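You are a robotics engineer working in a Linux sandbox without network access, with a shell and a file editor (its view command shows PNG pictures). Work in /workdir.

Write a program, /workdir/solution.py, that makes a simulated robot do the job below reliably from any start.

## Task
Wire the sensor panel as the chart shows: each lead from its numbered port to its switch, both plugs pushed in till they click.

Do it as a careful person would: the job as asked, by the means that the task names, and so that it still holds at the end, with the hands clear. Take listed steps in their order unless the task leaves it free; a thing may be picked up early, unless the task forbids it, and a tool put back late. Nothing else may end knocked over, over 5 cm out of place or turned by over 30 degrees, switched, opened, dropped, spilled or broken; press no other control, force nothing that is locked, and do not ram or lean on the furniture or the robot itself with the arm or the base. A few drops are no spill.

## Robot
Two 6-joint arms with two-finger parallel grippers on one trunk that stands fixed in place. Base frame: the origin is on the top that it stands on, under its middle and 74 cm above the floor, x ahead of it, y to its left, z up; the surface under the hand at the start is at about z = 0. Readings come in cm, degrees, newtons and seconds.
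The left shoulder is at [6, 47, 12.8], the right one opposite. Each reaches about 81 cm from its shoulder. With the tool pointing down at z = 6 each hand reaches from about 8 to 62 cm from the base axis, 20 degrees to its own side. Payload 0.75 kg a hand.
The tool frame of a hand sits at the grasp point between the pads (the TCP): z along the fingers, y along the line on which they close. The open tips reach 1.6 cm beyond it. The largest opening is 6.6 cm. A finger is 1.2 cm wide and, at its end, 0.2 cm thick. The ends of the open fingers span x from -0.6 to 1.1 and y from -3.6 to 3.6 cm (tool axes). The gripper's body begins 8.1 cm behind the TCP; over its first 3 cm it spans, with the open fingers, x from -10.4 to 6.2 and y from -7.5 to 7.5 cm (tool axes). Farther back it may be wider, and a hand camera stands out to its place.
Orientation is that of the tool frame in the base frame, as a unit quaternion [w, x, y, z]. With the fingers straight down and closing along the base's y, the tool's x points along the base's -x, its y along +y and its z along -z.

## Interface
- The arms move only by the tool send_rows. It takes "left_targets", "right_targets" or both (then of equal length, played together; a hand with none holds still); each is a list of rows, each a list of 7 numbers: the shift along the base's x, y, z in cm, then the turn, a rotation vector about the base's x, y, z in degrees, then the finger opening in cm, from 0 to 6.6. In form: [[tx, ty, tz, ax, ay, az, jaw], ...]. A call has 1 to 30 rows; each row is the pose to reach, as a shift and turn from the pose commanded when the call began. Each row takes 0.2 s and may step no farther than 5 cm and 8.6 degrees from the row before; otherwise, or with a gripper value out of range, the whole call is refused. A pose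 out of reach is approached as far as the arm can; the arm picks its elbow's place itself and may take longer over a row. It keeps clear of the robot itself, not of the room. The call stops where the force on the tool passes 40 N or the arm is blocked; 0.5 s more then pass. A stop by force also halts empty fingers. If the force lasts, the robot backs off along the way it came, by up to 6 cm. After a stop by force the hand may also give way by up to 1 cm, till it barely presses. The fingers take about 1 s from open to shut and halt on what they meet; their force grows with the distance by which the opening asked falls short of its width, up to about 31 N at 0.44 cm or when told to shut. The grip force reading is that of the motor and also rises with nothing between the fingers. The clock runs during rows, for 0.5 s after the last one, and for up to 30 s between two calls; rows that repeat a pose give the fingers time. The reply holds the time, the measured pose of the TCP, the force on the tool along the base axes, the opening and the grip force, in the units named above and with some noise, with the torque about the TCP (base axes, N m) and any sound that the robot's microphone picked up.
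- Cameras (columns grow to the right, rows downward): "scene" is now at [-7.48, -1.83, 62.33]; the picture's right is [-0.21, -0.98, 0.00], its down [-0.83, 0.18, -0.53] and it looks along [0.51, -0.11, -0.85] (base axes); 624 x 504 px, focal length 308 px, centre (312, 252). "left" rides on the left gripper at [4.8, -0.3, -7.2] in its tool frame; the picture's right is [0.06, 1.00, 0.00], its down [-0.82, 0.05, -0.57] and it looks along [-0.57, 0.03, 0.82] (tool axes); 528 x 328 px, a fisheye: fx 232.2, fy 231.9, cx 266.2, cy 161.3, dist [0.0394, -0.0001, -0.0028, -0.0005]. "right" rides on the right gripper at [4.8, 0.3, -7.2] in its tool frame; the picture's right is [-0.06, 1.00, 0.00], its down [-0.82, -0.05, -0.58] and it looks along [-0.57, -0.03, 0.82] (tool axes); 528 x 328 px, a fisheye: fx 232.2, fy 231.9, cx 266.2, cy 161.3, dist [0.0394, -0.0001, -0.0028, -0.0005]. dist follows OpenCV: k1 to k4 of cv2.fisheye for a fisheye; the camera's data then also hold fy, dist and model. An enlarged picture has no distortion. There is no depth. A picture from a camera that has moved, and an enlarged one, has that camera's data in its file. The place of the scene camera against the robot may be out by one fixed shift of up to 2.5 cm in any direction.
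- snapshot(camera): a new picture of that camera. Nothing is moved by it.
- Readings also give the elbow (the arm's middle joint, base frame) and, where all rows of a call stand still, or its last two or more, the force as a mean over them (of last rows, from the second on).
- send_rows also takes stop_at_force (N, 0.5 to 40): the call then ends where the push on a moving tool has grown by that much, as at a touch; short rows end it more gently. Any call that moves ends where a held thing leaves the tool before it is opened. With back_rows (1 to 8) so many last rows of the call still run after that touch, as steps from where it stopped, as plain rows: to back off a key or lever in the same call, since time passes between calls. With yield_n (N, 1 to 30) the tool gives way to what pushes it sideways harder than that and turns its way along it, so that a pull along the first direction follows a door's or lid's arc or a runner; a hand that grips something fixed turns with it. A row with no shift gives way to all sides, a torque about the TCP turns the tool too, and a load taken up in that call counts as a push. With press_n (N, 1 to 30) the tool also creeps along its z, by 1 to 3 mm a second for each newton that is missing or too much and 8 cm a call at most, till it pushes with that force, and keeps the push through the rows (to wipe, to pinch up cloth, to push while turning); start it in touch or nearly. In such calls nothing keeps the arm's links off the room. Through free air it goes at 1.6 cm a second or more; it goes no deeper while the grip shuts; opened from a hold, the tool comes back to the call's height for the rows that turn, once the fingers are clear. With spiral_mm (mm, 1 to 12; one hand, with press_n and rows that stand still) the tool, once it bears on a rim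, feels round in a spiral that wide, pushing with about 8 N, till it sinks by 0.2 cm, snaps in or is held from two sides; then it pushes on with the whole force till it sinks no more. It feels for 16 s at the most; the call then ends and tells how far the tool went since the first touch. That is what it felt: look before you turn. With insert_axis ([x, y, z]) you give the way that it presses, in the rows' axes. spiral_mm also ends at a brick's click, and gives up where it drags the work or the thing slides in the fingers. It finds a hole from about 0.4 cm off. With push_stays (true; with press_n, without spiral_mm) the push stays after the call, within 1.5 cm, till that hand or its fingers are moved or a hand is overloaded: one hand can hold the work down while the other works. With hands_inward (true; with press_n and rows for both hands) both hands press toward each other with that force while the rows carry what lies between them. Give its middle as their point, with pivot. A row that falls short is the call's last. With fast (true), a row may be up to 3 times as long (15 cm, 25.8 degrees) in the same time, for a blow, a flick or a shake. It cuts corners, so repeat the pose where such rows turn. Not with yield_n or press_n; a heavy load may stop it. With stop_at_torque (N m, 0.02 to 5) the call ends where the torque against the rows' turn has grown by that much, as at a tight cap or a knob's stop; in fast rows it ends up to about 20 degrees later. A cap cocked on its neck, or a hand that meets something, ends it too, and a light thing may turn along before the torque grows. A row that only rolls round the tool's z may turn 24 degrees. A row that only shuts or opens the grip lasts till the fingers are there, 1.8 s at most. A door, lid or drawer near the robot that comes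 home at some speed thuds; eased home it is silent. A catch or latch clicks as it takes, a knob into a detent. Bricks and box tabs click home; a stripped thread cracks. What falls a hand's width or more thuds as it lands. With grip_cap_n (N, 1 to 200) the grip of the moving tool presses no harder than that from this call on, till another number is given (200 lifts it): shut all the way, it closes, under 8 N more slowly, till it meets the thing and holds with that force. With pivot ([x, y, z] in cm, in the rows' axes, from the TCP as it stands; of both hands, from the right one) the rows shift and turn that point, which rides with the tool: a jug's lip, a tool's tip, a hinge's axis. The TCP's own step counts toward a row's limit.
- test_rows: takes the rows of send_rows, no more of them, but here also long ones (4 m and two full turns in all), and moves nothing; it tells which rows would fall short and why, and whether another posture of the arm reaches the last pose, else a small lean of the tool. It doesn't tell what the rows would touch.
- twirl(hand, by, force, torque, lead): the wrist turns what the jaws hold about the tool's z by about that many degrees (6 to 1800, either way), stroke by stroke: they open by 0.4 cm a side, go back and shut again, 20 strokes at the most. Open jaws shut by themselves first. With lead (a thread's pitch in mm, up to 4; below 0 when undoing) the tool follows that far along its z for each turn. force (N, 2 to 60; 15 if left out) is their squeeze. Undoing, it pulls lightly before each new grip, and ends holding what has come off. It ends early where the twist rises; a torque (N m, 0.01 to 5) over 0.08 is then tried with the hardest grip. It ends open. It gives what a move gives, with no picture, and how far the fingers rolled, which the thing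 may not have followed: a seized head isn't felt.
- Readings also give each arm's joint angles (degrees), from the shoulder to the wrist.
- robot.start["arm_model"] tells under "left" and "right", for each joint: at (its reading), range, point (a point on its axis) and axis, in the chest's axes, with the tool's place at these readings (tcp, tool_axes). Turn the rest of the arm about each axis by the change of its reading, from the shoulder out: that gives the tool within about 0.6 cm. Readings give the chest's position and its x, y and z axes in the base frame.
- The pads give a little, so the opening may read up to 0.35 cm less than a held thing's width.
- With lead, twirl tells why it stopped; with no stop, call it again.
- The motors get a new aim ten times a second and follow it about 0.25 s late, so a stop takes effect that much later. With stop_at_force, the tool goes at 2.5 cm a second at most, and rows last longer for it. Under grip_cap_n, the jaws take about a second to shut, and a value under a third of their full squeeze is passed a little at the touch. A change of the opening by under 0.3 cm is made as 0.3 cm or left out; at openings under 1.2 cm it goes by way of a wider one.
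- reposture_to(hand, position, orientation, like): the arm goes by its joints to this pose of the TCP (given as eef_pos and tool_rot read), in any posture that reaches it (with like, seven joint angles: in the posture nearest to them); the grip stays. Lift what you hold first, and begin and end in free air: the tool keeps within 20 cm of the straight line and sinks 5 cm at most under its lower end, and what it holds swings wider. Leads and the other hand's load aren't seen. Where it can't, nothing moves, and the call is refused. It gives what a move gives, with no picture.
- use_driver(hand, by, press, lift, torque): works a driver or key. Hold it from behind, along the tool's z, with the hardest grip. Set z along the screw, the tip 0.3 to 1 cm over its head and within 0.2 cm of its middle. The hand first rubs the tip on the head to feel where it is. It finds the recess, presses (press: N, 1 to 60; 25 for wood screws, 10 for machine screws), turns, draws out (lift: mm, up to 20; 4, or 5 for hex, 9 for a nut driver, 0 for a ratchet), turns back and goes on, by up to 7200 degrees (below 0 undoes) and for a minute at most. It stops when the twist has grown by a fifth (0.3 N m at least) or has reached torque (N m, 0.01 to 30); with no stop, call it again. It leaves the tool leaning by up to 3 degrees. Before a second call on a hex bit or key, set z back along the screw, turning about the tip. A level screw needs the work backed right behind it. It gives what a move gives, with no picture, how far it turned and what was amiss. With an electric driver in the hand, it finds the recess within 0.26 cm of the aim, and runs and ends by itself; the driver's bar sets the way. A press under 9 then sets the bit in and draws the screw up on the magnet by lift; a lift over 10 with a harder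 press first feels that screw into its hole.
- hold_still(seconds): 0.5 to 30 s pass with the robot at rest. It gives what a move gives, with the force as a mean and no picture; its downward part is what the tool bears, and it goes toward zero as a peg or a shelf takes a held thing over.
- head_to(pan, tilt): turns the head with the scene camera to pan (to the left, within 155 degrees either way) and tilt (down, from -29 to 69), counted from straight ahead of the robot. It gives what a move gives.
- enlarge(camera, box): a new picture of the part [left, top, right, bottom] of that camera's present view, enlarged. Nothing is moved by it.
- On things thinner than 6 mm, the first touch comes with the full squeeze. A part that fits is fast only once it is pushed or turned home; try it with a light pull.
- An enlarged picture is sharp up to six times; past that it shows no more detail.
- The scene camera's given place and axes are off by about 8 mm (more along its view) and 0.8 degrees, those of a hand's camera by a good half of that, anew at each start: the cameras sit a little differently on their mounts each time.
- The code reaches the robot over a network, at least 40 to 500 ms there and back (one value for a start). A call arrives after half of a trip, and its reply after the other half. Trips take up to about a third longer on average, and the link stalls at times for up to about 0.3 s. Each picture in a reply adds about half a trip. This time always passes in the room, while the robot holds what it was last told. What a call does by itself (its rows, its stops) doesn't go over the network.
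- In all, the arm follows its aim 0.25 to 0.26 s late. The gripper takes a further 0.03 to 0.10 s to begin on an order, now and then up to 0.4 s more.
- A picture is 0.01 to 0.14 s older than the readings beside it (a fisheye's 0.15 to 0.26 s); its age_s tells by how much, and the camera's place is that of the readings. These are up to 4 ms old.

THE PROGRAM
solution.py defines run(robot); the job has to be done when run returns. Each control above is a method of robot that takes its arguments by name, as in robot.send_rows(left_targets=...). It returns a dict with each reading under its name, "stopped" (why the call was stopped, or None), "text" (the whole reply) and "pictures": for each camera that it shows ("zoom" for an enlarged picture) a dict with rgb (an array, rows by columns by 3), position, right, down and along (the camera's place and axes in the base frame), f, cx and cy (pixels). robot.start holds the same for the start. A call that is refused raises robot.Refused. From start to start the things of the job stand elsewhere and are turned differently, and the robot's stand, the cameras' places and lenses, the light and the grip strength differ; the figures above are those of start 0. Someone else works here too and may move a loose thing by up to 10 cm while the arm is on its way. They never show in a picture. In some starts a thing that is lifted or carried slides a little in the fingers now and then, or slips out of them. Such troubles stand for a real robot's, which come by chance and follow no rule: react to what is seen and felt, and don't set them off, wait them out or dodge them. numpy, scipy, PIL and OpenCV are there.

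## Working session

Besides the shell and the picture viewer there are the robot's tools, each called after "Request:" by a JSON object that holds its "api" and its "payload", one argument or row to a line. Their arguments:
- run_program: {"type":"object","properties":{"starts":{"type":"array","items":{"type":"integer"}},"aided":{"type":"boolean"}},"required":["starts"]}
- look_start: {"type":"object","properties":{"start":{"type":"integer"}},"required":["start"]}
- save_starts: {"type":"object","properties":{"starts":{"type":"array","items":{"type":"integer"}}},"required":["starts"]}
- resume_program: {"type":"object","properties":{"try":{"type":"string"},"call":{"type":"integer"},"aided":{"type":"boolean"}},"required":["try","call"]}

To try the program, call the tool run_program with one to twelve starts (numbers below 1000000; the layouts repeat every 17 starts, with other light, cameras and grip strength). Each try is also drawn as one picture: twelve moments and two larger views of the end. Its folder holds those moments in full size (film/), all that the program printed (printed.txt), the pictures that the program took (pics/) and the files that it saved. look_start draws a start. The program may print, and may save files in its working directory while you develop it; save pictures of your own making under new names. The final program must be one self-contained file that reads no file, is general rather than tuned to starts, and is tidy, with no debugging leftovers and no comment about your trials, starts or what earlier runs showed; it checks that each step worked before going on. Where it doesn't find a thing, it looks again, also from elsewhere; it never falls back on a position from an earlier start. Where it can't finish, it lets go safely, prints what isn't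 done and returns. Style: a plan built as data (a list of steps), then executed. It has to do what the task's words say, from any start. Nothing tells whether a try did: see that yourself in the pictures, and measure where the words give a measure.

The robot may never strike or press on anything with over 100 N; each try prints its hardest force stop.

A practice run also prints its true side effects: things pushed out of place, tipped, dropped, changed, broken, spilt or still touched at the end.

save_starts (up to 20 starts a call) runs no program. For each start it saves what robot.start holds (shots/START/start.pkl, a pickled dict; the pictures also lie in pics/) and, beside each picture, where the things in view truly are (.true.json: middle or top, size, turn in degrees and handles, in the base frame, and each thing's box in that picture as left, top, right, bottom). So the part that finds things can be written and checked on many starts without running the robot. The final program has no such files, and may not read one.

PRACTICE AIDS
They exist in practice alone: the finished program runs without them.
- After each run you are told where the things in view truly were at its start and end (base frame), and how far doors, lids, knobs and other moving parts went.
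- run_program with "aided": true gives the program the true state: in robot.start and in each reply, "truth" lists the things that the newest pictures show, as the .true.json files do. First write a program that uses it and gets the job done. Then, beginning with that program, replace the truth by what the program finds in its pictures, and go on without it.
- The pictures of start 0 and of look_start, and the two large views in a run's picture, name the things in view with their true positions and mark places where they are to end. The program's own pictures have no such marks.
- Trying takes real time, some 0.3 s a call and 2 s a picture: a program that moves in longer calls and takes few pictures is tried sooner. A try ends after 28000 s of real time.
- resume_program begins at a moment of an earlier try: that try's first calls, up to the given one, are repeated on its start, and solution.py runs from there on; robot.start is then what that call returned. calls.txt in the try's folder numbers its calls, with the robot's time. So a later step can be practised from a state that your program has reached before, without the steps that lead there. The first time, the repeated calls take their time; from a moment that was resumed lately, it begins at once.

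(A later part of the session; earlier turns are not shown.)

```bash
cd /workdir && sed -n 232,275p src/f_job.py && cat src/b_arm.py && cat lg.sh src/hooks.py build.py
```

```text
        if length(shift) > 3 or level(heading_of(seen.axis)) @ plug.axis < 0.9:
            raise Trouble(f"the {colour} plug has moved")
        p, R = grasp.pose(seen)
        if leeway(inverse(hand.side, p, R)) < 0 or panel.clearance(gripper_points(p - shift, R, grasp.opening())) < 0.3:
            grasp = next((other for other in grasps(panel, hand, seen, shift) if abs(other.skew - grasp.skew) < 35), None)
            if grasp is None:
                raise Trouble(f"the {colour} plug is out of reach")
            note("   regrasp", grasp.skew, grasp.lean, grasp.roll)
            p, R = grasp.pose(seen)
        over = unit(UP - R[2, 1] * R[:, 1])
        hand.prepare(p, R, -over)
        hand.place(p + 2.8 * over, R, 4.0, share=1)
        view = hand.look([seen.at(s) + side * across(seen.axis)[0] for s in (-4.5, 2.5) for side in (-2, 2)])
        seen = fit_plug(view, colour, seen)
        note("   seen", seen.origin, round(heading_of(seen.axis)), round(pitch_of(seen.axis)), round(seen.score, 2))
        if seen.score < 0.3:
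            raise Trouble(f"the {colour} plug isn't where it was")
        along, opening = best_hold(view, colour, seen, grasp)
        p, R = grasp.pose(seen, along)
        hand.place(p + 1.8 * over, R, opening)
        hand.glide(p, R, 0.5)
        note("   down", hand.p - p, "z", hand.p[2])
        hand.set_jaw(0)
        note("   shut", hand.width, hand.p - p)
        if not 1 < hand.width < 1.45:
            hand.set_jaw(opening)
            raise Trouble(f"the fingers didn't close on the {colour} plug alone")
        if panel.gap(hand.p) < 7:
            hand.glide(lifted(panel, hand.p, max(hand.p[2], 2.6)), hand.R, 1)
        self.rise(hand)
        hand.learn_sag()
        held = self.look_at_held(hand, colour, usual_hold(grasp, along))[0]
        return held if held.score > 0.4 else usual_hold(grasp, along)

    def lift_out(self, hand, p, R):
        """Lift the whole lead clear of the others, then lay it over them on the way down to a pose."""
        shoulder = SHOULDERS[hand.side]
        up = np.array([min(hand.p[0], 24), hand.p[1], 26])
        if leeway(inverse(hand.side, up, hand.R)) > 0 and hand.can_follow([inverse(hand.side, up, hand.R)]):
            hand.glide(up, hand.R, 2)
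        span = np.array([18, p[1] - 30 * np.sign(shoulder[1]), 0]) - shoulder * [1, 1, 0]
        top = shoulder * [1, 1, 0] + np.clip(length(span), 38, 57) * unit(span) + HANG_HEIGHT * UP
        turned = tool(heading_of(span), 86)
        hand.sweep(self.way(hand, top, turned))
# ---------------------------------------------------------------- the arm and what is in its way

SHOULDERS = {"left": np.array([6.0, 47.0, 12.8]), "right": np.array([6.0, -47.0, 12.8])}
UPPER_ARM, FOREARM, HAND, KINK = 30.594, 30.0, 19.97, 11.31
LIMITS = np.array([[-170, -98, 46, -120, 15, -165], [170, 66, 168, 120, 120, 165]])


def forward(side, q):
    swing = about(2, q[0])
    forearm = swing @ about(1, q[1] + q[2])
    R = forearm @ about(2, q[3]) @ about(1, q[4]) @ about(2, q[5])
    elbow = SHOULDERS[side] + UPPER_ARM * (swing @ about(1, q[1] + KINK))[:, 2]
    return elbow + FOREARM * forearm[:, 2] + HAND * R[:, 2], R


def arm_joints(side, wrist):
    """The first three joints for a place of the wrist; straight toward it where it is too far."""
    w = wrist - SHOULDERS[side]
    d = np.clip(length(w), 5, UPPER_ARM + FOREARM - 1e-3)
    upper, fore = np.degrees(np.arccos([(d * d + UPPER_ARM ** 2 - FOREARM ** 2) / (2 * d * UPPER_ARM),
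                                        (d * d + FOREARM ** 2 - UPPER_ARM ** 2) / (2 * d * FOREARM)]))
    return np.array([heading_of(w), 90 - pitch_of(unit(w)) - upper - KINK, upper + fore + KINK])


def inverse(side, p, R):
    q = arm_joints(side, p - HAND * R[:, 2])
    M = (about(2, q[0]) @ about(1, q[1] + q[2])).T @ R
    return np.r_[q, np.degrees([np.arctan2(M[1, 2], M[0, 2]), np.arccos(M[2, 2]), np.arctan2(M[2, 1], -M[2, 0])])]


def leeway(q):
    """How far the joints are from their nearest limit."""
    return min((q - LIMITS[0]).min(), (LIMITS[1] - q).min())


def joint_torques(side, q, point, force):
    """What the joints must give, in N m, to push with a force at a point of the tool's frame."""
    def place(joints):
        p, R = forward(side, joints)
        return p + R @ point

    return np.array([(place(q + k) - place(q)) @ force for k in 0.01 * np.eye(6)]) / np.radians(0.01) / 100


def block(low, high):
    """Points at most 2 cm apart that fill a box."""
    return list(product(*(np.linspace(a, b, int((b - a) / 2) + 2) for a, b in zip(low, high))))


GRIPPER_BODY = np.array(block([-2.3, -7.6, -10.6], [2.8, 7.6, -8]) + block([-11, -2.4, -14.5], [-4, 2.4, -9.5])
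                        + block([3.8, -1.2, -9.7], [6.2, 1.2, -7]) + block([-3, -3, -23], [3, 3, -11]))
FINGER = np.array([(x, y, z) for z, y, xs in [(1.6, 0.2, (-0.22, 0.8)), (0.6, 0.55, (-0.4, 0.95)), (-0.4, 1.0, (-0.6, 1.1)),
                                              (-2, 1.7, (-1.1, 1.5)), (-4, 2.55, (-1.8, 1.9)), (-6, 2.7, (-2.4, 2.4))] for x in xs])
POSTS = [((0, 0), 5.0, 4.0), ((0, 0), 3.0, 70.0)] + [(s[:2], r, h) for s in SHOULDERS.values() for r, h in ((11.3, 15.0), (7.5, 22.0))]


def gripper_points(p, R, opening):
    finger = FINGER + [0, opening / 2, 0]
    return p + np.vstack([GRIPPER_BODY, finger, finger * [1, -1, 1]]) @ R.T


class Panel:
    """The row of sockets from left to right, what is plugged in, and the room that all of it takes."""

    def __init__(self, sockets, normal):
        self.sockets, self.normal = sockets, normal
        self.left = across(normal)[0]
        self.plugged = {}

    def local(self, points):
        """Depth behind the face, place to the left of the first socket, and height."""
        return (points - self.sockets[0] * [1, 1, 0]) @ np.array([self.normal, self.left, UP]).T

    def gap(self, points):
        return -self.local(points)[..., 0]

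    def seated(self, socket):
        """The pose of a plug that is home in a socket."""
        return Plug(self.sockets[socket] - COLLAR * self.normal, self.normal)

    def hides(self, camera, points):
        """Whether the panel's boxes stand between the camera and these points."""
        eye, far = self.local(camera), self.local(points)
        crossing = eye + (far - eye) * (eye[0] / (eye[0] - far[:, :1]))
        end = self.local(self.sockets[-1])[1]
        return (far[:, 0] > 0) & (crossing[:, 2] > 1.9) & (crossing[:, 1] < 3.4) & (crossing[:, 1] > end - 3.4)

    def clearance(self, points):
        """The least distance from these points to the panel, its chart, its plugs and the robot's posts."""
        places = self.local(self.sockets)[:, 1]
        boxes = [([0, places[-1] - 2.7, 2.2], [5, 2.7, 10.7]), ([1, places[-1] - 2, 2.2], [5, 2, 12.7]),
                 ([3.5, places[-1] - 6.5, 0], [5, 6.5, 13.5]), ([6, places[-1] - 8, 0], [60, 4, 40])]
        boxes += [([-4.6, places[k] - 0.6, 4.2], [0, places[k] + 0.6, 5.6]) for k in self.plugged]
        low, high = np.moveaxis(np.array(boxes), 1, 0)
        local = self.local(points)[:, None]
        outside = np.linalg.norm(np.maximum(np.maximum(low - local, local - high), 0), axis=-1).min()
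        return min([outside] + [np.maximum(np.linalg.norm(points[:, :2] - centre, axis=1) - radius, points[:, 2] - top).min()
                                for centre, radius, top in POSTS])


def route(side, start, end, clear):
    """Joint rows from start to end for which clear(p, R) holds; the wrist goes straight or in a bow."""
    a, b = (p - HAND * R[:, 2] for p, R in (forward(side, start), forward(side, end)))
    count = int(max(length(b - a) / 2.8, np.abs(end - start).max() / 6, 2))
    for bow in ([0, 0, 0], [-4, 0, 3], [0, 0, 7], [-8, 0, 6], [6, 0, 4], [-12, 0, 12], [10, 0, 10]):
        path = [np.r_[arm_joints(side, a + t * (b - a) + np.sin(np.pi * t) * np.array(bow)), start[3:] + t * (end - start)[3:]]
                for t in np.arange(1, count + 1) / count]
        if all(leeway(q) > -6 and clear(*forward(side, q)) for q in path[:-1]):
            return path
    raise Trouble("no free way for the arm")
#!/bin/bash
# compact log: lg.sh RUN [from] [to] ; full=1 for all
f=$(ls -d /workdir/runs/$1*)/log.txt
if [ -n "$full" ]; then pat='joints allow a turn about the tool.s z of: [^h]*$'; else pat='joints allow a turn about the tool.s z of: [^h]*$|   place|hold |  down|False$|  held|  ring|likeness|heard: snap|   seen|calibrate'; fi
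awk -F'[][]' -v a=${2:-0} -v b=${3:-99999} '$2>=a && $2<=b' $f | grep -Ev "$pat" | cut -c1-${w:-170}

# dev hooks
np.set_printoptions(precision=2, suppress=True, linewidth=250)
STATE = dict(n=0, t=0, truth=None)
def note(*a):
    with open('log.txt', 'a') as f: print(f"[{STATE['n']}]", *[round(float(x), 2) if isinstance(x, (float, np.floating)) else x for x in a], file=f)
class Spy:
    def __init__(s, robot): s.r = robot; s.start = robot.start; s.Refused = robot.Refused
    def __getattr__(s, k):
        f = getattr(s.r, k)
        def call(**kw):
            r = f(**kw); STATE['n'] += 1; STATE['t'] = r.get('t', STATE['t']); STATE['truth'] = r.get('truth') or STATE['truth']
            ex = [l for l in r['text'].split('\n') if 'joints allow' not in l and not l.startswith(('left_', 'right_', 't:', 'chest', 'head ', 'stops so far', 'every row'))]
            if k in ('send_rows', 'test_rows') and ex: note('   **', ex)
            return r
        return call
_run = run
def run(robot):
    import traceback
    try: _run(Spy(robot))
    except Exception: note(traceback.format_exc()); raise
    finally: note('end t', STATE['t'])
import glob,sys,re,py_compile,ast
src='\n\n'.join(open(f).read().rstrip('\n')+'\n' for f in sorted(glob.glob('/workdir/src/[a-z]_*.py')))
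if 'final' in sys.argv:
    src=''.join(l for l in src.splitlines(True) if not l.lstrip().startswith('note('))
    src=src.replace('except Trouble as trouble:\n                break','except Trouble:\n                break')
else:
    for f in sys.argv[1:]: src+='\n'+open(f).read()
    src+=open('/workdir/src/hooks.py').read()
open('/workdir/solution.py','w').write(src); py_compile.compile('/workdir/solution.py',doraise=True)
```

Request:
{"api": "run_program", "payload": {
  "starts": [0],
  "aided": true
}}

```text
start 0: the program ran to its end; ended at 671 s after 415 calls; force stops 0; side effects: none; picture: runs/023_start0/film.png
truly, at the start (base frame, cm): orange lead middle [31.7, 1.1, 0.4]; orange plug middle [31.0, 25.5, 0.7], turned 3.0 degrees; orange plug middle [31.8, -23.3, 0.7], turned 173.0 degrees; green lead middle [33.5, -15.9, 0.4]; green plug middle [35.5, 8.3, 0.7], turned 167.0 degrees; green plug middle [33.7, -40.3, 0.7], turned 1.0 degrees; yellow lead middle [11.3, -6.5, 0.3]; yellow plug middle [14.0, 17.8, 0.7], turned -3.0 degrees; yellow plug middle [8.3, -30.9, 0.7], turned 170.0 degrees; purple lead middle [25.6, -20.5, 0.3]; purple plug middle [27.1, 3.9, 0.7], turned 0.0 degrees; purple plug middle [23.8, -45.0, 0.7], turned 173.0 degrees; blue lead middle [19.4, -1.1, 0.3]; blue plug middle [20.3, 23.4, 0.7], turned 175.0 degrees; blue plug middle [18.8, -25.6, 0.7], turned 2.0 degrees; wiring chart middle [57.8, -16.1, 17.3], turned -93.0 degrees
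truly, at the end (base frame, cm): orange lead middle [25.0, 2.9, 2.5]; orange plug middle [37.8, 7.0, 5.0], turned -90.0 degrees; orange plug middle [37.8, -1.5, 5.0], turned -90.0 degrees; green lead middle [25.9, -15.8, 2.3]; green plug middle [37.8, -4.9, 5.0], turned -90.0 degrees; green plug middle [37.7, -27.0, 5.0], turned 92.0 degrees; yellow lead middle [25.8, 3.8, 3.2]; yellow plug middle [37.8, 15.0, 5.0], turned -89.0 degrees; yellow plug middle [37.8, -8.3, 5.1], turned -91.0 degrees; purple lead middle [26.8, -28.9, 2.8]; purple plug middle [37.8, -42.0, 5.0], turned -84.0 degrees; purple plug middle [37.8, -15.1, 5.0], turned 90.0 degrees; blue lead middle [25.2, -26.3, 2.6]; blue plug middle [37.8, -18.5, 5.0], turned -91.0 degrees; blue plug middle [37.8, -34.5, 5.0], turned -93.0 degrees; wiring chart middle [57.8, -16.1, 17.3], turned -93.0 degrees
All leads are plugged in as the chart shows.
```

```bash
cd /workdir && ./lg.sh 023 | head -150
```

```text
[4] == read_panel 0
[9] wiring {'orange': (1, 2), 'yellow': (0, 4), 'green': (7, 3), 'blue': (8, 6), 'purple': (9, 5)} [38.61 15.86  5.  ] -0.17
[9] == measure_panel 0
[12]   row 2 4 [(0.0, 0.5, -0.4, -0.3), (5.8, 0.4, -8.5, -0.3)]
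[17]   row 4 5 [(0.1, -0.6, -0.7, -0.3), (3.6, -0.6, 2.6, -0.2)]
[19] scene shift [-0.06 -0.54 -0.  ] [array([ 0.46, -0.38, -0.31]), array([-0.58, -0.7 , -0.3 ])]
[19] == survey 0
[21] survey {'o': [(31, -22, -94, 0.98), (30, 25, 89, 0.98)], 'y': [(13, 17, 84, 0.99), (8, -29, -96, 0.98)], 'g': [(33, -38, -91, 0.97), (35, 8, 80, 0.97)], 'b': [(18, -
[21] == plug_in green 7 0
[23] survey {'o': [(31, -22, -94, 0.98), (30, 25, 88, 0.98)], 'y': [(13, 17, 84, 0.99), (8, -29, -96, 0.98)], 'g': [(33, -38, -91, 0.97), (35, 8, 80, 0.97)], 'b': [(18, -
[24] pick green right 20 28 15 4.7 gap 5.6
[32]    shut 1.29 [-0.37 -0.17 -0.04]
[35] insert green 7 right 0
[55]    push 10 [ 1.02 -0.02  0.01] [ 0.05 -0.32  0.41] True
[59] == plug_in green 3 0
[62] survey {'o': [(21, -18, -96, 0.99), (29, 28, 77, 0.99)], 'y': [(13, 17, 84, 0.99), (8, -29, -96, 0.98)], 'g': [(19, -10, 77, 0.98)], 'b': [(18, -24, -92, 1.0), (20, 
[63] pick green right 0 22 0 0.4 gap 19.1
[71]    shut 1.29 [ 0.07 -0.    0.03]
[73] insert green 3 right 0
[92]    push 12 [ 1.23 -0.09  0.01] [-0.55 -1.1   0.43] True
[96] == plug_in orange 1 0
[99] survey {'o': [(29, 28, 76, 0.99), (21, -18, -94, 0.87)], 'y': [(13, 17, 84, 0.99), (8, -29, -96, 0.98)], 'b': [(20, 27, 84, 1.0), (18, -20, -88, 0.99)], 'p': [(19, -
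[100] pick orange left 0 28 0 0.0 gap 9.5
[108]    shut 1.29 [-0.05 -0.04  0.04]
[110] insert orange 1 left 0
[136]    push 10 [1.15 0.01 0.  ] [ 0.4  -0.68 -0.7 ] True
[140] == plug_in orange 2 0
[143] survey {'o': [(12, -4, -53, 0.99)], 'y': [(6, -29, -99, 1.0), (10, 17, 96, 0.99)], 'b': [(20, 27, 84, 1.0), (18, -20, -90, 0.99)], 'p': [(19, -42, -87, 0.99), (24, 
[144] pick orange left 10 22 -8 3.1 gap 26.9
[152]    shut 1.29 [ 0.    0.03 -0.02]
[154] insert orange 2 left 0
[175]    push 12 [ 1.11 -0.01 -0.05] [ 0.37 -0.89 -0.76] True
[179] == plug_in purple 9 0
[182] survey {'y': [(10, 17, 96, 1.0), (6, -29, -98, 0.99)], 'b': [(20, 27, 84, 1.0), (18, -20, -90, 0.99)], 'p': [(19, -42, -87, 0.99), (24, 4, 74, 0.98)]}
[183] pick purple right 0 28 0 0.0 gap 14.1
[191]    shut 1.29 [ 0.01 -0.07  0.06]
[193] insert purple 9 right 0
[218]    push 10 [ 1.13 -0.03 -0.03] [-0.08 -0.24  0.4 ] True
[222] == plug_in purple 5 0
[225] survey {'y': [(10, 17, 96, 1.0), (6, -29, -98, 0.99)], 'b': [(15, -20, -99, 0.99), (20, 27, 85, 0.99)], 'p': [(22, -14, 55, 0.98)]}
[226] pick purple right 0 22 0 0.4 gap 16.3
[234]    shut 1.29 [-0.13  0.   -0.1 ]
[236] insert purple 5 right 0
[253]    push 12 [ 1.25 -0.05  0.01] [-0.53 -0.67  0.75] True
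[257] == plug_in blue 8 0
[260] survey {'y': [(10, 17, 96, 1.0), (6, -29, -98, 0.99)], 'b': [(15, -20, -100, 0.99), (20, 27, 85, 0.99)]}
[261] pick blue right 10 22 -8 1.8 gap 23.3
[269]    shut 1.29 [-0.08  0.03  0.07]
[271] insert blue 8 right 0
[293]    push 10 [ 1.22 -0.03 -0.03] [-0.15 -0.29  0.62] True
[297] == plug_in blue 6 0
[300] survey {'y': [(10, 17, 96, 1.0), (5, -29, -100, 1.0)], 'b': [(21, -14, 25, 0.99)]}
[301] pick blue right 0 28 0 0.0 gap 17.8
[309]    shut 1.29 [ 0.04 -0.08 -0.02]
[311] insert blue 6 right 0
[329]    push 10 [ 1.12 -0.04  0.03] [-0.18 -0.36  0.3 ] True
[333] == plug_in yellow 0 0
[336] survey {'y': [(10, 17, 95, 1.0), (5, -29, -100, 1.0)]}
[337] pick yellow left -20 28 8 2.5 gap 28.7
[345]    shut 1.29 [-0.1  -0.03  0.03]
[347] insert yellow 0 left 0
[368]    push 12 [ 1.14 -0.01 -0.02] [ 0.39 -0.54 -0.71] True
[372] == plug_in yellow 4 0
[375] survey {'y': [(16, 9, -76, 0.99)]}
[376] pick yellow left 0 22 0 0.4 gap 22.8
[384]    shut 1.29 [-0.04  0.03  0.02]
[386] insert yellow 4 left -16
[408] == survey 0
[411] survey {}
[411] == check_seating 0
[412]   seat 0 yellow -0.08 0.75
[412]   seat 1 orange -0.08 0.75
[413]   seat 2 orange -0.03 0.76
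[413]   seat 3 green -0.07 0.77
[413]   seat 4 yellow -0.09 0.81
[413]   seat 5 purple -0.06 0.74
[414]   seat 6 blue -0.08 0.76
[414]   seat 7 green -0.01 0.73
[414]   seat 8 blue -0.03 0.74
[415]   seat 9 purple -0.02 0.69
[415] end t 667.9
```

View /workdir/runs/023_start0/film.png

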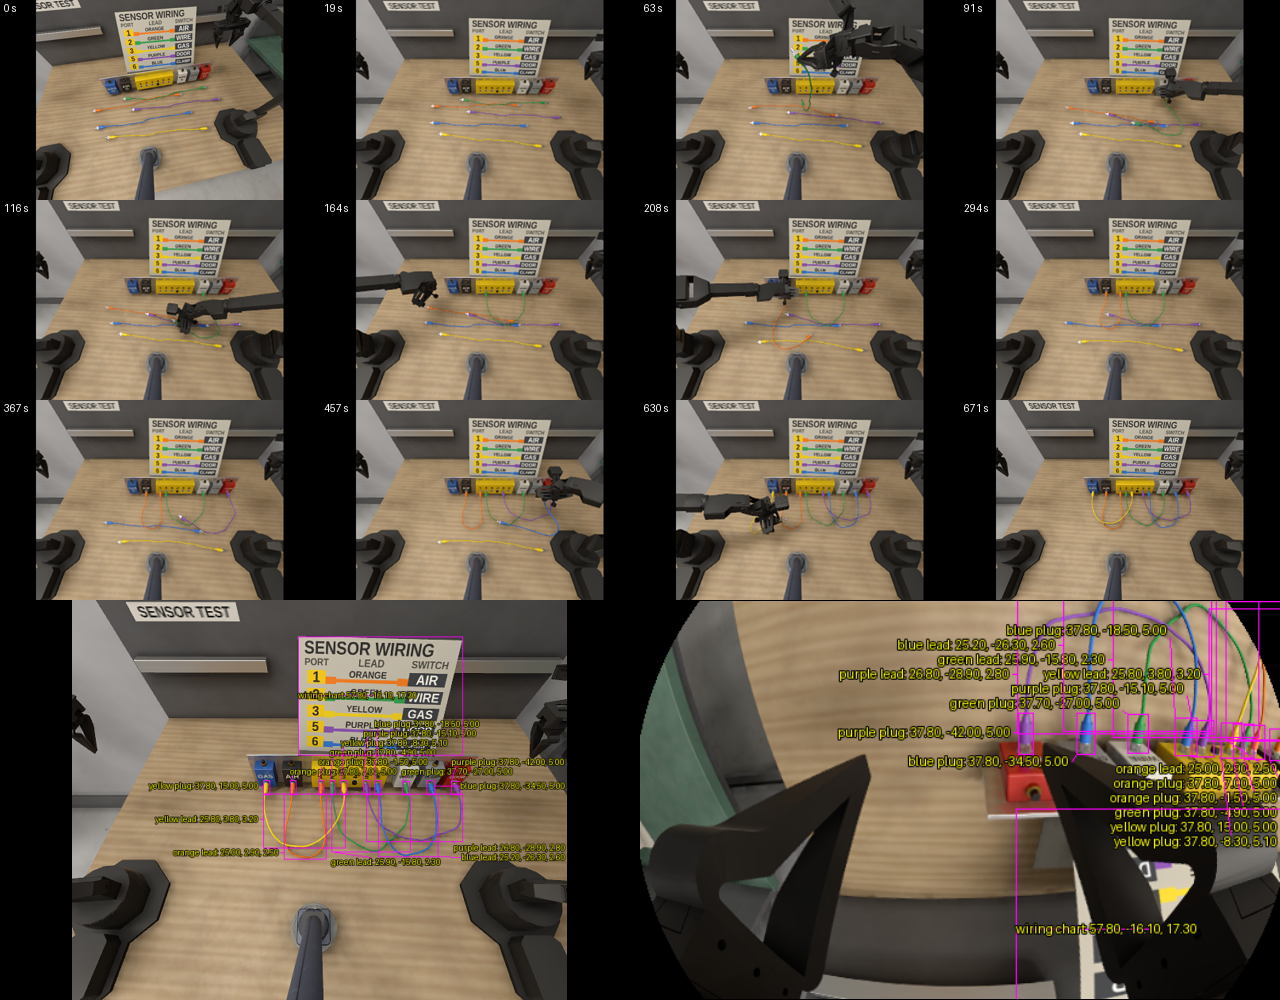

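Request:
{"api": "run_program", "payload": {
  "starts": [1,2,3,4],
  "aided": true
}}

```text
start 1: the program ran to its end; ended at 993 s after 642 calls; force stops 1, the hardest at 47 N; side effects: none; picture: runs/024_start1/film.png
truly, at the start (base frame, cm): orange lead middle [42.1, -2.7, 0.5]; orange plug middle [40.0, 21.7, 0.7], turned -172.0 degrees; orange plug middle [42.9, -27.2, 0.7], turned 8.0 degrees; green lead middle [38.5, 15.8, 0.3]; green plug middle [39.9, 40.2, 0.7], turned 175.0 degrees; green plug middle [38.0, -8.7, 0.7], turned 1.0 degrees; yellow lead middle [16.8, 5.7, 0.3]; yellow plug middle [15.5, 30.2, 0.7], turned 6.0 degrees; yellow plug middle [17.9, -18.8, 0.7], turned 179.0 degrees; purple lead middle [41.4, 7.2, 0.3]; purple plug middle [37.9, 31.4, 0.7], turned 4.0 degrees; purple plug middle [43.6, -17.1, 0.7], turned 179.0 degrees; blue lead middle [30.1, -3.5, 0.3]; blue plug middle [25.3, 20.5, 0.7], turned -172.0 degrees; blue plug middle [35.1, -27.5, 0.7], turned 15.0 degrees; wiring chart middle [63.1, 14.7, 17.3], turned -93.0 degrees
truly, at the end (base frame, cm): orange lead middle [29.8, 17.5, 2.6]; orange plug middle [42.7, 13.5, 5.0], turned 91.0 degrees; orange plug middle [42.8, 22.0, 5.0], turned 89.0 degrees; green lead middle [38.4, -0.9, 4.0]; green plug middle [42.8, 10.1, 5.0], turned 86.0 degrees; green plug middle [42.8, -12.0, 5.0], turned -93.0 degrees; yellow lead middle [30.8, 19.0, 3.0]; yellow plug middle [42.8, 6.7, 5.0], turned 90.0 degrees; yellow plug middle [42.8, 30.1, 4.9], turned 99.0 degrees; purple lead middle [32.7, -15.9, 3.0]; purple plug middle [42.8, -0.1, 4.9], turned -90.0 degrees; purple plug middle [42.7, -27.0, 5.0], turned -90.0 degrees; blue lead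 middle [30.3, -12.6, 2.8]; blue plug middle [42.8, -3.5, 5.0], turned 90.0 degrees; blue plug middle [42.8, -19.5, 5.0], turned 90.0 degrees
plug_in: the fingers didn't close on the orange plug alone
plug_in: stopped in row 6 (right hand): the force on the tool passed its limit at 47 N (the readings are from after the stop); the commanded pose is now the measured one
The purple plug has come out of its socket.
All leads are plugged in as the chart shows.

start 2: the program ran to its end; ended at 638 s after 439 calls; force stops 0; side effects: none; picture: runs/024_start2/film.png
truly, at the start (base frame, cm): orange lead middle [26.6, 5.9, 0.5]; orange plug middle [32.0, 29.5, 0.7], turned -5.0 degrees; orange plug middle [14.4, -14.1, 1.1], turned 118.0 degrees; green lead middle [33.6, -15.2, 0.3]; green plug middle [32.7, 9.2, 0.7], turned 179.0 degrees; green plug middle [34.8, -39.7, 0.7], turned 6.0 degrees; yellow lead middle [14.9, -1.7, 0.3]; yellow plug middle [19.0, 22.5, 0.7], turned -6.0 degrees; yellow plug middle [10.6, -25.8, 0.7], turned 166.0 degrees; purple lead middle [23.7, -5.1, 0.4]; purple plug middle [23.9, 19.3, 0.7], turned 3.0 degrees; purple plug middle [24.6, -29.5, 0.7], turned -177.0 degrees; blue lead middle [24.2, -19.2, 0.3]; blue plug middle [19.2, 4.7, 0.7], turned -171.0 degrees; blue plug middle [29.4, -43.2, 0.7], turned 14.0 degrees; wiring chart middle [60.3, -8.0, 17.3], turned -80.0 degrees
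truly, at the end (base frame, cm): orange lead middle [25.0, 3.0, 2.3]; orange plug middle [37.8, 7.0, 5.0], turned -88.0 degrees; orange plug middle [37.8, -1.5, 5.0], turned -90.0 degrees; green lead middle [25.8, -15.6, 2.4]; green plug middle [37.8, -27.0, 5.0], turned 89.0 degrees; green plug middle [37.8, -4.9, 5.0], turned 91.0 degrees; yellow lead middle [26.3, 4.9, 3.4]; yellow plug middle [37.7, 15.0, 5.0], turned 90.0 degrees; yellow plug middle [37.8, -8.3, 5.0], turned 90.0 degrees; purple lead middle [26.4, -28.8, 3.2]; purple plug middle [37.8, -42.0, 5.0], turned -90.0 degrees; purple plug middle [37.7, -15.1, 5.0], turned -90.0 degrees; blue lead middle [25.3, -26.8, 2.5]; blue plug middle [37.8, -18.5, 5.0], turned -90.0 degrees; blue plug middle [37.7, -34.5, 5.0], turned 94.0 degrees
All leads are plugged in as the chart shows.

start 3: the program ran to its end; ended at 750 s after 479 calls; force stops 0; side effects: none; picture: runs/024_start3/film.png
truly, at the start (base frame, cm): orange lead middle [29.3, 13.3, 0.5]; orange plug middle [27.5, 37.3, 0.7], turned 175.0 degrees; orange plug middle [37.8, -9.3, 0.7], turned 27.0 degrees; green lead middle [34.6, 4.9, 0.3]; green plug middle [37.8, 29.1, 0.7], turned 7.0 degrees; green plug middle [27.7, -18.5, 0.7], turned 157.0 degrees; yellow lead middle [12.9, 3.9, 0.3]; yellow plug middle [13.8, 28.4, 0.7], turned 1.0 degrees; yellow plug middle [11.8, -20.5, 0.7], turned 174.0 degrees; purple lead middle [27.7, -11.1, 0.7]; purple plug middle [27.4, 11.1, 1.2], turned -23.0 degrees; purple plug middle [37.4, -33.0, 0.7], turned -159.0 degrees; blue lead middle [23.7, 8.6, 0.3]; blue plug middle [20.9, 32.7, 0.7], turned 19.0 degrees; blue plug middle [21.2, -15.6, 0.7], turned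 165.0 degrees; wiring chart middle [57.6, 5.1, 17.3], turned -88.0 degrees
truly, at the end (base frame, cm): orange lead middle [25.1, 12.5, 2.6]; orange plug middle [37.8, 17.0, 5.0], turned 89.0 degrees; orange plug middle [37.8, 8.5, 5.0], turned 90.0 degrees; green lead middle [26.0, -6.0, 2.2]; green plug middle [37.8, 5.1, 5.0], turned 89.0 degrees; green plug middle [37.8, -17.0, 5.0], turned -100.0 degrees; yellow lead middle [25.8, 14.0, 3.3]; yellow plug middle [37.8, 1.7, 5.0], turned 89.0 degrees; yellow plug middle [37.8, 25.0, 5.0], turned 71.0 degrees; purple lead middle [26.8, -18.1, 2.2]; purple plug middle [37.8, -32.0, 4.9], turned -88.0 degrees; purple plug middle [37.8, -5.1, 5.0], turned -96.0 degrees; blue lead middle [25.3, -16.3, 2.4]; blue plug middle [37.8, -8.5, 5.0], turned -92.0 degrees; blue plug middle [37.8, -24.5, 5.0], turned 92.0 degrees
plug_in: the fingers didn't close on the yellow plug alone
plug_in: the fingers didn't close on the yellow plug alone
All leads are plugged in as the chart shows.

start 4: the program ran to its end; ended at 845 s after 603 calls; force stops 0; side effects: none; picture: runs/024_start4/film.png
truly, at the start (base frame, cm): orange lead middle [40.6, 2.3, 0.3]; orange plug middle [40.0, 26.8, 0.7], turned 4.0 degrees; orange plug middle [41.1, -22.1, 0.7], turned 178.0 degrees; green lead middle [39.9, -11.0, 0.4]; green plug middle [43.2, 13.3, 0.7], turned 173.0 degrees; green plug middle [37.1, -35.4, 0.7], turned 0.0 degrees; yellow lead middle [23.3, 9.8, 0.3]; yellow plug middle [24.1, 34.3, 0.7], turned 2.0 degrees; yellow plug middle [22.4, -14.7, 0.7], turned 175.0 degrees; purple lead middle [31.0, -4.3, 0.3]; purple plug middle [33.0, 20.2, 0.7], turned -1.0 degrees; purple plug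 middle [28.8, -28.7, 0.7], turned 172.0 degrees; blue lead middle [21.4, 0.9, 0.3]; blue plug middle [22.7, 25.3, 0.7], turned 174.0 degrees; blue plug middle [20.3, -23.6, 0.7], turned 1.0 degrees; wiring chart middle [67.4, -7.3, 17.3], turned -89.0 degrees
truly, at the end (base frame, cm): orange lead middle [30.1, 13.1, 2.2]; orange plug middle [42.7, 17.1, 5.0], turned 82.0 degrees; orange plug middle [42.8, 8.5, 5.0], turned -91.0 degrees; green lead middle [38.0, -3.1, 3.0]; green plug middle [42.8, 5.1, 5.0], turned -90.0 degrees; green plug middle [42.8, -16.9, 5.0], turned -98.0 degrees; yellow lead middle [30.9, 14.2, 2.9]; yellow plug middle [42.8, 25.1, 5.0], turned -87.0 degrees; yellow plug middle [42.8, 1.7, 5.0], turned -91.0 degrees; purple lead middle [31.6, -18.8, 2.4]; purple plug middle [42.8, -5.1, 5.0], turned -90.0 degrees; purple plug middle [42.8, -32.0, 4.9], turned -101.0 degrees; blue lead middle [30.3, -15.8, 2.4]; blue plug middle [42.8, -8.5, 5.0], turned 73.0 degrees; blue plug middle [42.8, -24.5, 4.9], turned 99.0 degrees
plug_in: the green plug has moved
plug_in: the green plug has moved
The blue plug isn't home in its socket.
The blue plug isn't home in its socket.
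The blue plug isn't home in its socket.
The blue plug isn't home in its socket.
The blue plug isn't home in its socket.
Not done: the blue lead isn't in socket 9 from the left.
```

```bash
cd /workdir && ./lg.sh 024_start4 | grep -v "push " | cut -c1-150 | tail -120
```

```text
[155] survey {'y': [(23, 34, 90, 0.99), (26, -12, -77, 0.79)], 'g': [(3, 5, -78, 0.78)], 'b': [(22, 25, 93, 1.0), (23, -23, -85, 1.0)], 'p': [(29, -27
[156] pick green left -45 42 0 15.0 gap 41.0
[159] !! the green plug has moved
[161] == plug_in green 3 2
[163] survey {'y': [(23, 34, 91, 0.99), (26, -12, -76, 0.8)], 'g': [(3, 5, -79, 0.79)], 'b': [(22, 25, 92, 1.0), (23, -23, -85, 1.0)], 'p': [(29, -27,
[165] tug green [3.26 5.4  0.7 ] 13 [ 8.95 -4.35  0.7 ] 121 right 0 35 0
[165]    to [25.14 -5.24  2.62] 0.0
[178]    shut 0.32 [ 0.04 -0.05  0.08]
[182] == plug_in green 3 3
[188] survey {'y': [(23, 34, 92, 0.99), (26, -13, -91, 0.98)], 'g': [(15, 4, 137, 1.0)], 'b': [(22, 25, 91, 0.99), (22, -23, -84, 0.99)], 'p': [(29, -
[189] pick green left 0 28 0 0.0 gap 29.2
[198]    shut 1.29 [0.02 0.07 0.06]
[200] lay [17.35  5.86  1.64] 60 1.8
[206] == plug_in green 3 4
[211] survey {'y': [(23, 34, 92, 0.99), (26, -13, -88, 0.98)], 'g': [(7, -32, -23, 1.0)], 'b': [(22, 25, 91, 0.99), (22, -23, -82, 0.84)], 'p': [(29, 
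[212] pick green right -20 35 -8 3.0 gap 37.6
[221]    shut 1.29 [-0.23  0.02 -0.01]
[223] insert green 3 right 8
[244] == plug_in purple 9 0
[247] survey {'y': [(23, 35, 88, 0.99), (28, -12, -83, 0.99)], 'b': [(23, -23, -86, 1.0), (22, 25, 92, 0.99)], 'p': [(29, -27, -86, 0.97), (32, 20, 76
[248] pick purple right 0 28 0 0.0 gap 16.0
[256]    shut 1.29 [ 0.17 -0.11  0.08]
[258] insert purple 9 right 0
[282] == plug_in purple 5 0
[285] survey {'y': [(23, 35, 88, 0.99), (27, -12, -81, 0.98)], 'b': [(22, 25, 91, 1.0), (18, -22, -96, 0.99)], 'p': [(25, -14, 59, 0.98)]}
[286] pick purple right 0 22 0 0.4 gap 20.0
[294]    shut 1.29 [-0.    0.03  0.12]
[296] insert purple 5 right 0
[319] == plug_in yellow 0 0
[322] survey {'y': [(23, 35, 90, 0.99), (27, -12, -81, 0.81)], 'b': [(22, 25, 91, 1.0), (18, -22, -96, 0.99)]}
[323] pick yellow left 0 28 0 0.0 gap 20.6
[331]    shut 1.29 [-0.05  0.06  0.05]
[333] insert yellow 0 left 0
[373] == plug_in yellow 4 0
[376] survey {'y': [(20, 14, -70, 1.0)], 'b': [(18, -22, -96, 1.0), (22, 25, 90, 1.0)]}
[377] pick yellow left 0 22 0 0.6 gap 23.9
[385]    shut 1.29 [-0.25 -0.03  0.01]
[387] insert yellow 4 left 0
[412] == plug_in blue 8 0
[415] survey {'b': [(18, -27, -100, 1.0), (24, 19, 62, 0.94)]}
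[416] pick blue right 10 28 -8 1.2 gap 27.1
[424]    shut 1.29 [-0.11  0.02 -0.01]
[426] insert blue 8 right 0
[454] == plug_in blue 6 0
[457] survey {'b': [(18, 1, 65, 1.0)]}
[458] pick blue right 0 28 0 0.0 gap 26.7
[466]    shut 1.29 [-0.23  0.06 -0.04]
[468] insert blue 6 right 0
[490] == survey 0
[493] survey {}
[493] == check_seating 0
[494]   seat 0 yellow 0.06 0.76
[494]   seat 1 orange 0.11 0.75
[495]   seat 2 orange 0.05 0.66
[495]   seat 3 green 0.04 0.77
[495]   seat 4 yellow 0.13 0.79
[495]   seat 5 purple 0.09 0.73
[496]   seat 6 blue 0.13 0.78
[496]   seat 7 green 0.14 0.73
[496]   seat 8 blue 0.17 0.73
[497]   seat 9 purple 0.16 0.72
[497] == plug_in blue 8 0
[499] survey {}
[500] pick blue right 0 28 0 1.0 gap 2.4
[508]    shut 1.29 [-0.04 -0.07  0.03]
[509]    ** ['heard: pop']
[511] insert blue 8 right 0
[545] == survey 0
[549]   seat 0 yellow 0.06 0.76
[549]   seat 1 orange 0.11 0.76
[550]   seat 2 orange 0.05 0.66
[550]   seat 3 green 0.04 0.77
[550]   seat 4 yellow 0.11 0.78
[550]   seat 5 purple 0.09 0.74
[551]   seat 6 blue 0.13 0.77
[551]   seat 7 green 0.14 0.75
[551]   seat 8 blue 0.19 0.74
[552]   seat 9 purple 0.17 0.73
[552] survey {}
[552] == check_seating 0
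[553]   seat 0 yellow 0.05 0.76
[553]   seat 1 orange 0.11 0.76
[554]   seat 2 orange 0.04 0.63
[554]   seat 3 green 0.03 0.76
[554]   seat 4 yellow -0.07 0.66
[554]   seat 5 purple 0.09 0.73
[555]   seat 6 blue 0.13 0.77
[555]   seat 7 green 0.14 0.74
[555]   seat 8 blue 0.19 0.74
[556]   seat 9 purple 0.15 0.71
[556] == plug_in blue 8 0
[558] survey {}
[559] pick blue right 0 28 0 1.0 gap 2.4
[567]    shut 1.29 [-0.04 -0.02  0.08]
[568]    ** ['heard: pop']
[570] insert blue 8 right 0
[592] == survey 0
[596]   seat 0 yellow 0.06 0.75
[596]   seat 1 orange 0.11 0.76
[597]   seat 2 orange 0.05 0.64
[597]   seat 3 green 0.04 0.77
[597]   seat 4 yellow -0.08 0.67
[597]   seat 5 purple 0.09 0.74
[598]   seat 6 blue 0.12 0.78
[598]   seat 7 green 0.14 0.74
[598]   seat 8 blue 0.18 0.73
[599]   seat 9 purple 0.15 0.69
[599] survey {}
[599] == check_seating 0
[600]   seat 0 yellow 0.05 0.74
[600]   seat 1 orange 0.11 0.76
[601]   seat 2 orange 0.06 0.64
[601]   seat 3 green 0.03 0.76
[601]   seat 4 yellow 0.12 0.78
[601]   seat 5 purple 0.09 0.74
[602]   seat 6 blue 0.12 0.78
[602]   seat 7 green 0.14 0.73
[602]   seat 8 blue 0.18 0.72
[603]   seat 9 purple 0.16 0.73
[603] end t 841.7
```

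View /workdir/runs/024_start4/film.png

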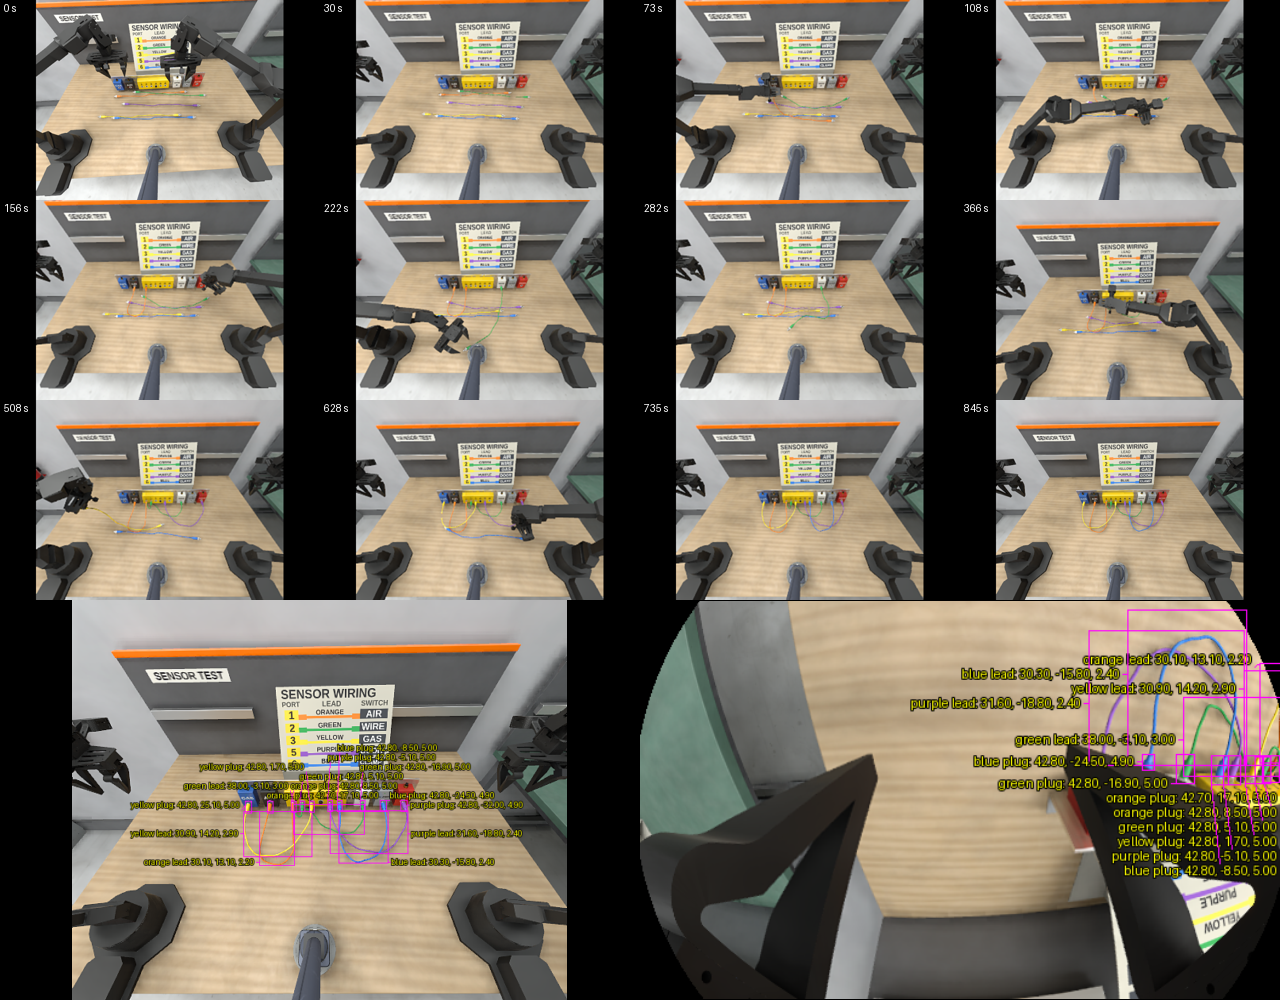

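```bash
cd /workdir && ./lg.sh 024_start1 | grep -v "push " | cut -c1-200 | head -90
```

```text
[4] == read_panel 0
[9] wiring {'orange': (1, 2), 'yellow': (0, 4), 'green': (7, 3), 'blue': (8, 6), 'purple': (9, 5)} [44.96 29.1   5.  ] -0.05
[9] == measure_panel 0
[12]   row 4 7 [(0.2, -1.0, 1.3, -0.0), (4.8, -1.1, 4.7, -0.0)]
[17]   row 2 4 [(0.1, -0.8, 0.9, -0.0), (47.1, -0.8, -24.3, -0.0)]
[19] scene shift [-0.88  1.11 -0.  ] [array([-0.96,  1.32, -0.02]), array([-0.81,  0.9 , -0.02])]
[19] == survey 0
[21] survey {'o': [(40, 21, 99, 0.98), (43, -25, -81, 0.96)], 'y': [(15, 29, 93, 0.99), (18, -17, -86, 0.99)], 'g': [(38, -7, -92, 0.98), (40, 40, 87, 0.97)], 'b': [(25, 
[21] == plug_in orange 1 0
[23] survey {'o': [(40, 21, 99, 0.98), (43, -25, -84, 0.96)], 'y': [(15, 29, 93, 0.99), (18, -17, -86, 0.99)], 'g': [(38, -7, -92, 0.98), (40, 40, 87, 0.98)], 'b': [(25, 
[24] pick orange left -45 35 -15 11.4 gap 4.1
[32]    shut 0.0 [ 0.13 -0.39  0.53]
[33] !! the fingers didn't close on the orange plug alone
[35] == plug_in orange 1 1
[37] survey {'o': [(41, 22, 94, 0.97), (44, -25, -87, 0.92)], 'y': [(15, 29, 93, 0.99), (18, -17, -86, 0.99)], 'g': [(40, 39, 82, 0.98), (40, -8, -86, 0.97)], 'b': [(25, 
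[38] pick orange left -32 35 -15 13.9 gap 3.2
[46]    shut 1.3 [ 0.2  -0.25  0.33]
[54] lay [28.7  20.04  2.34] 75 0.3
[59] == plug_in orange 1 2
[62] survey {'o': [(18, -9, -43, 0.99), (31, 20, 25, 0.97)], 'y': [(12, 28, 95, 1.0), (15, -19, -89, 0.99)], 'g': [(39, 39, 84, 0.98), (33, -8, -94, 0.98)], 'b': [(35, -2
[64] tug orange [30.88 19.94  0.7 ] 9 [22.2 17.6  0.7] -172 left 0 28 0
[64]    to [13.16 11.02  2.64] 0.0
[77]    shut 0.31 [0.14 0.32 0.47]
[81] == plug_in orange 1 3
[87] survey {'o': [(19, -10, -17, 0.99), (22, 15, 12, 0.98)], 'y': [(13, 28, 92, 0.99), (15, -19, -86, 0.99)], 'g': [(33, -8, -96, 0.99), (39, 39, 84, 0.97)], 'b': [(22, 
[88] pick orange left 0 28 0 0.0 gap 25.1
[96]    shut 1.28 [0.09 0.01 0.09]
[98] insert orange 1 left 0
[122] == plug_in orange 2 0
[125] survey {'o': [(16, -1, -67, 0.99)], 'y': [(13, 28, 89, 0.99), (15, -19, -87, 0.99)], 'g': [(33, -8, -96, 0.98), (39, 39, 84, 0.96)], 'b': [(24, 19, 90, 1.0), (35, -
[126] pick orange left 0 28 0 0.0 gap 27.9
[134]    shut 1.28 [-0.11  0.06  0.12]
[136] insert orange 2 left 0
[157] == plug_in purple 9 0
[160] survey {'y': [(13, 28, 87, 0.99), (15, -19, -87, 0.99)], 'g': [(33, -8, -97, 0.98), (39, 39, 84, 0.96)], 'b': [(35, -27, -74, 0.98), (24, 19, 97, 0.92)], 'p': [(36,
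[161] pick purple left -20 28 -8 2.6 gap 7.9
[169]    shut 1.3 [-0.03  0.04  0.04]
[177] lay [26.96 21.23  1.9 ] 75 0.1
[182] == plug_in purple 9 1
[185] survey {'y': [(13, 28, 87, 0.99), (15, -19, -86, 0.99)], 'g': [(33, -8, -97, 0.98), (39, 38, 74, 0.97)], 'b': [(34, -26, -74, 0.98), (23, 19, 101, 0.81)], 'p': [(22
[186] pick purple right 0 28 0 0.0 gap 21.6
[194]    shut 1.28 [0.11 0.05 0.23]
[196] insert purple 9 right 0
[224] == plug_in purple 5 0
[227] survey {'y': [(11, -19, -95, 1.0), (13, 28, 91, 0.99)], 'g': [(33, -8, -97, 0.98), (39, 38, 73, 0.97)], 'b': [(34, -26, -73, 0.89), (23, 19, 100, 0.81)], 'p': [(20,
[228] pick purple right 0 28 0 0.0 gap 24.1
[236]    shut 1.3 [-0.04  0.02 -0.01]
[238] insert purple 5 right 0
[263] == plug_in green 7 0
[266] survey {'y': [(11, -19, -95, 1.0), (13, 28, 91, 0.99)], 'g': [(33, -8, -97, 0.98), (39, 38, 74, 0.97)], 'b': [(34, -26, -74, 0.91), (23, 19, 101, 0.81)]}
[267] pick green right 0 22 0 0.4 gap 10.8
[275]    shut 1.28 [0.08 0.03 0.26]
[277] insert green 7 right 0
[299] == plug_in green 3 0
[302] survey {'y': [(12, 28, 87, 0.99), (12, -19, -87, 0.99)], 'g': [(14, 1, 123, 0.99)], 'b': [(34, -26, -74, 0.91), (23, 19, 101, 0.81)]}
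[303] pick green left 10 28 0 0.4 gap 30.4
[312]    shut 1.3 [-0.07  0.04  0.22]
[314] insert green 3 left 0
[338] == plug_in blue 8 0
[341] survey {'y': [(12, 28, 87, 0.99), (12, -19, -86, 0.99)], 'b': [(34, -26, -70, 0.92), (23, 19, 100, 0.9)]}
[342] pick blue right 10 28 0 0.4 gap 9.6
[350]    shut 1.28 [ 0.05 -0.17  0.04]
[354]    ** ['heard: pop', 'stopped in row 6 (right hand): the force on the tool passed its limit at 47 N (the readings are from after the stop); the commanded pose is no
[354] !! stopped in row 6 (right hand): the force on the tool passed its limit at 47 N (the readings are from after the stop); the commanded pose is now the measured one
[360] == plug_in blue 8 1
[363]   seat 1 orange -0.1 0.73
[363]   seat 2 orange -0.16 0.74
[363]   seat 3 green -0.22 0.73
[364]   seat 5 purple -0.2 0.74
[364]   seat 7 green -0.27 0.72
[364] survey {'y': [(12, 28, 86, 0.99), (12, -19, -86, 0.99)], 'b': [(26, 18, 86, 0.94)], 'p': [(39, -33, -34, 0.95)]}
[365] pick blue right -10 35 0 0.9 gap 18.3
[373]    shut 1.3 [0.   0.11 0.22]
[378] lay [ 25.12 -21.21   1.62] -75 0.4
[383] == plug_in blue 8 2
[386] survey {'y': [(12, 28, 87, 0.99), (12, -19, -83, 0.99)], 'b': [(18, 14, 42, 1.0), (25, -22, -44, 0.99)], 'p': [(34, -38, -66, 0.98)]}
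[388] tug blue [ 25.49 -21.61   0.7 ] 7 [ 20.06 -17.49   0.7 ] 151 right 0 28 0
[388]    to [15.14 -7.08  2.64] 0.0
[401]    shut 0.29 [0.29 0.19 0.23]
[405] == plug_in blue 8 3
[410] survey {'y': [(12, 28, 82, 1.0), (12, -19, -85, 0.99)], 'b': [(23, 51, 92, 1.0), (14, 19, 149, 1.0)], 'p': [(34, -38, -67, 0.97)]}
[411] pick blue right -20 42 -8 4.3 gap 30.0
[419]    shut 1.3 [-0.01 -0.01 -0.01]
[424] lay [ 24.93 -20.53   1.69] -75 0.4
[429] == plug_in blue 8 4
[434] survey {'y': [(11, -19, -85, 0.99), (11, 28, 86, 0.99)], 'b': [(25, -22, -56, 0.99), (25, 13, 9, 0.83)], 'p': [(34, -38, -67, 0.97)]}
[435] pick blue right 0 28 0 0.0 gap 18.7
[443]    shut 1.3 [0.05 0.01 0.02]
[445] insert blue 8 right 0
[471] == plug_in blue 6 0
```

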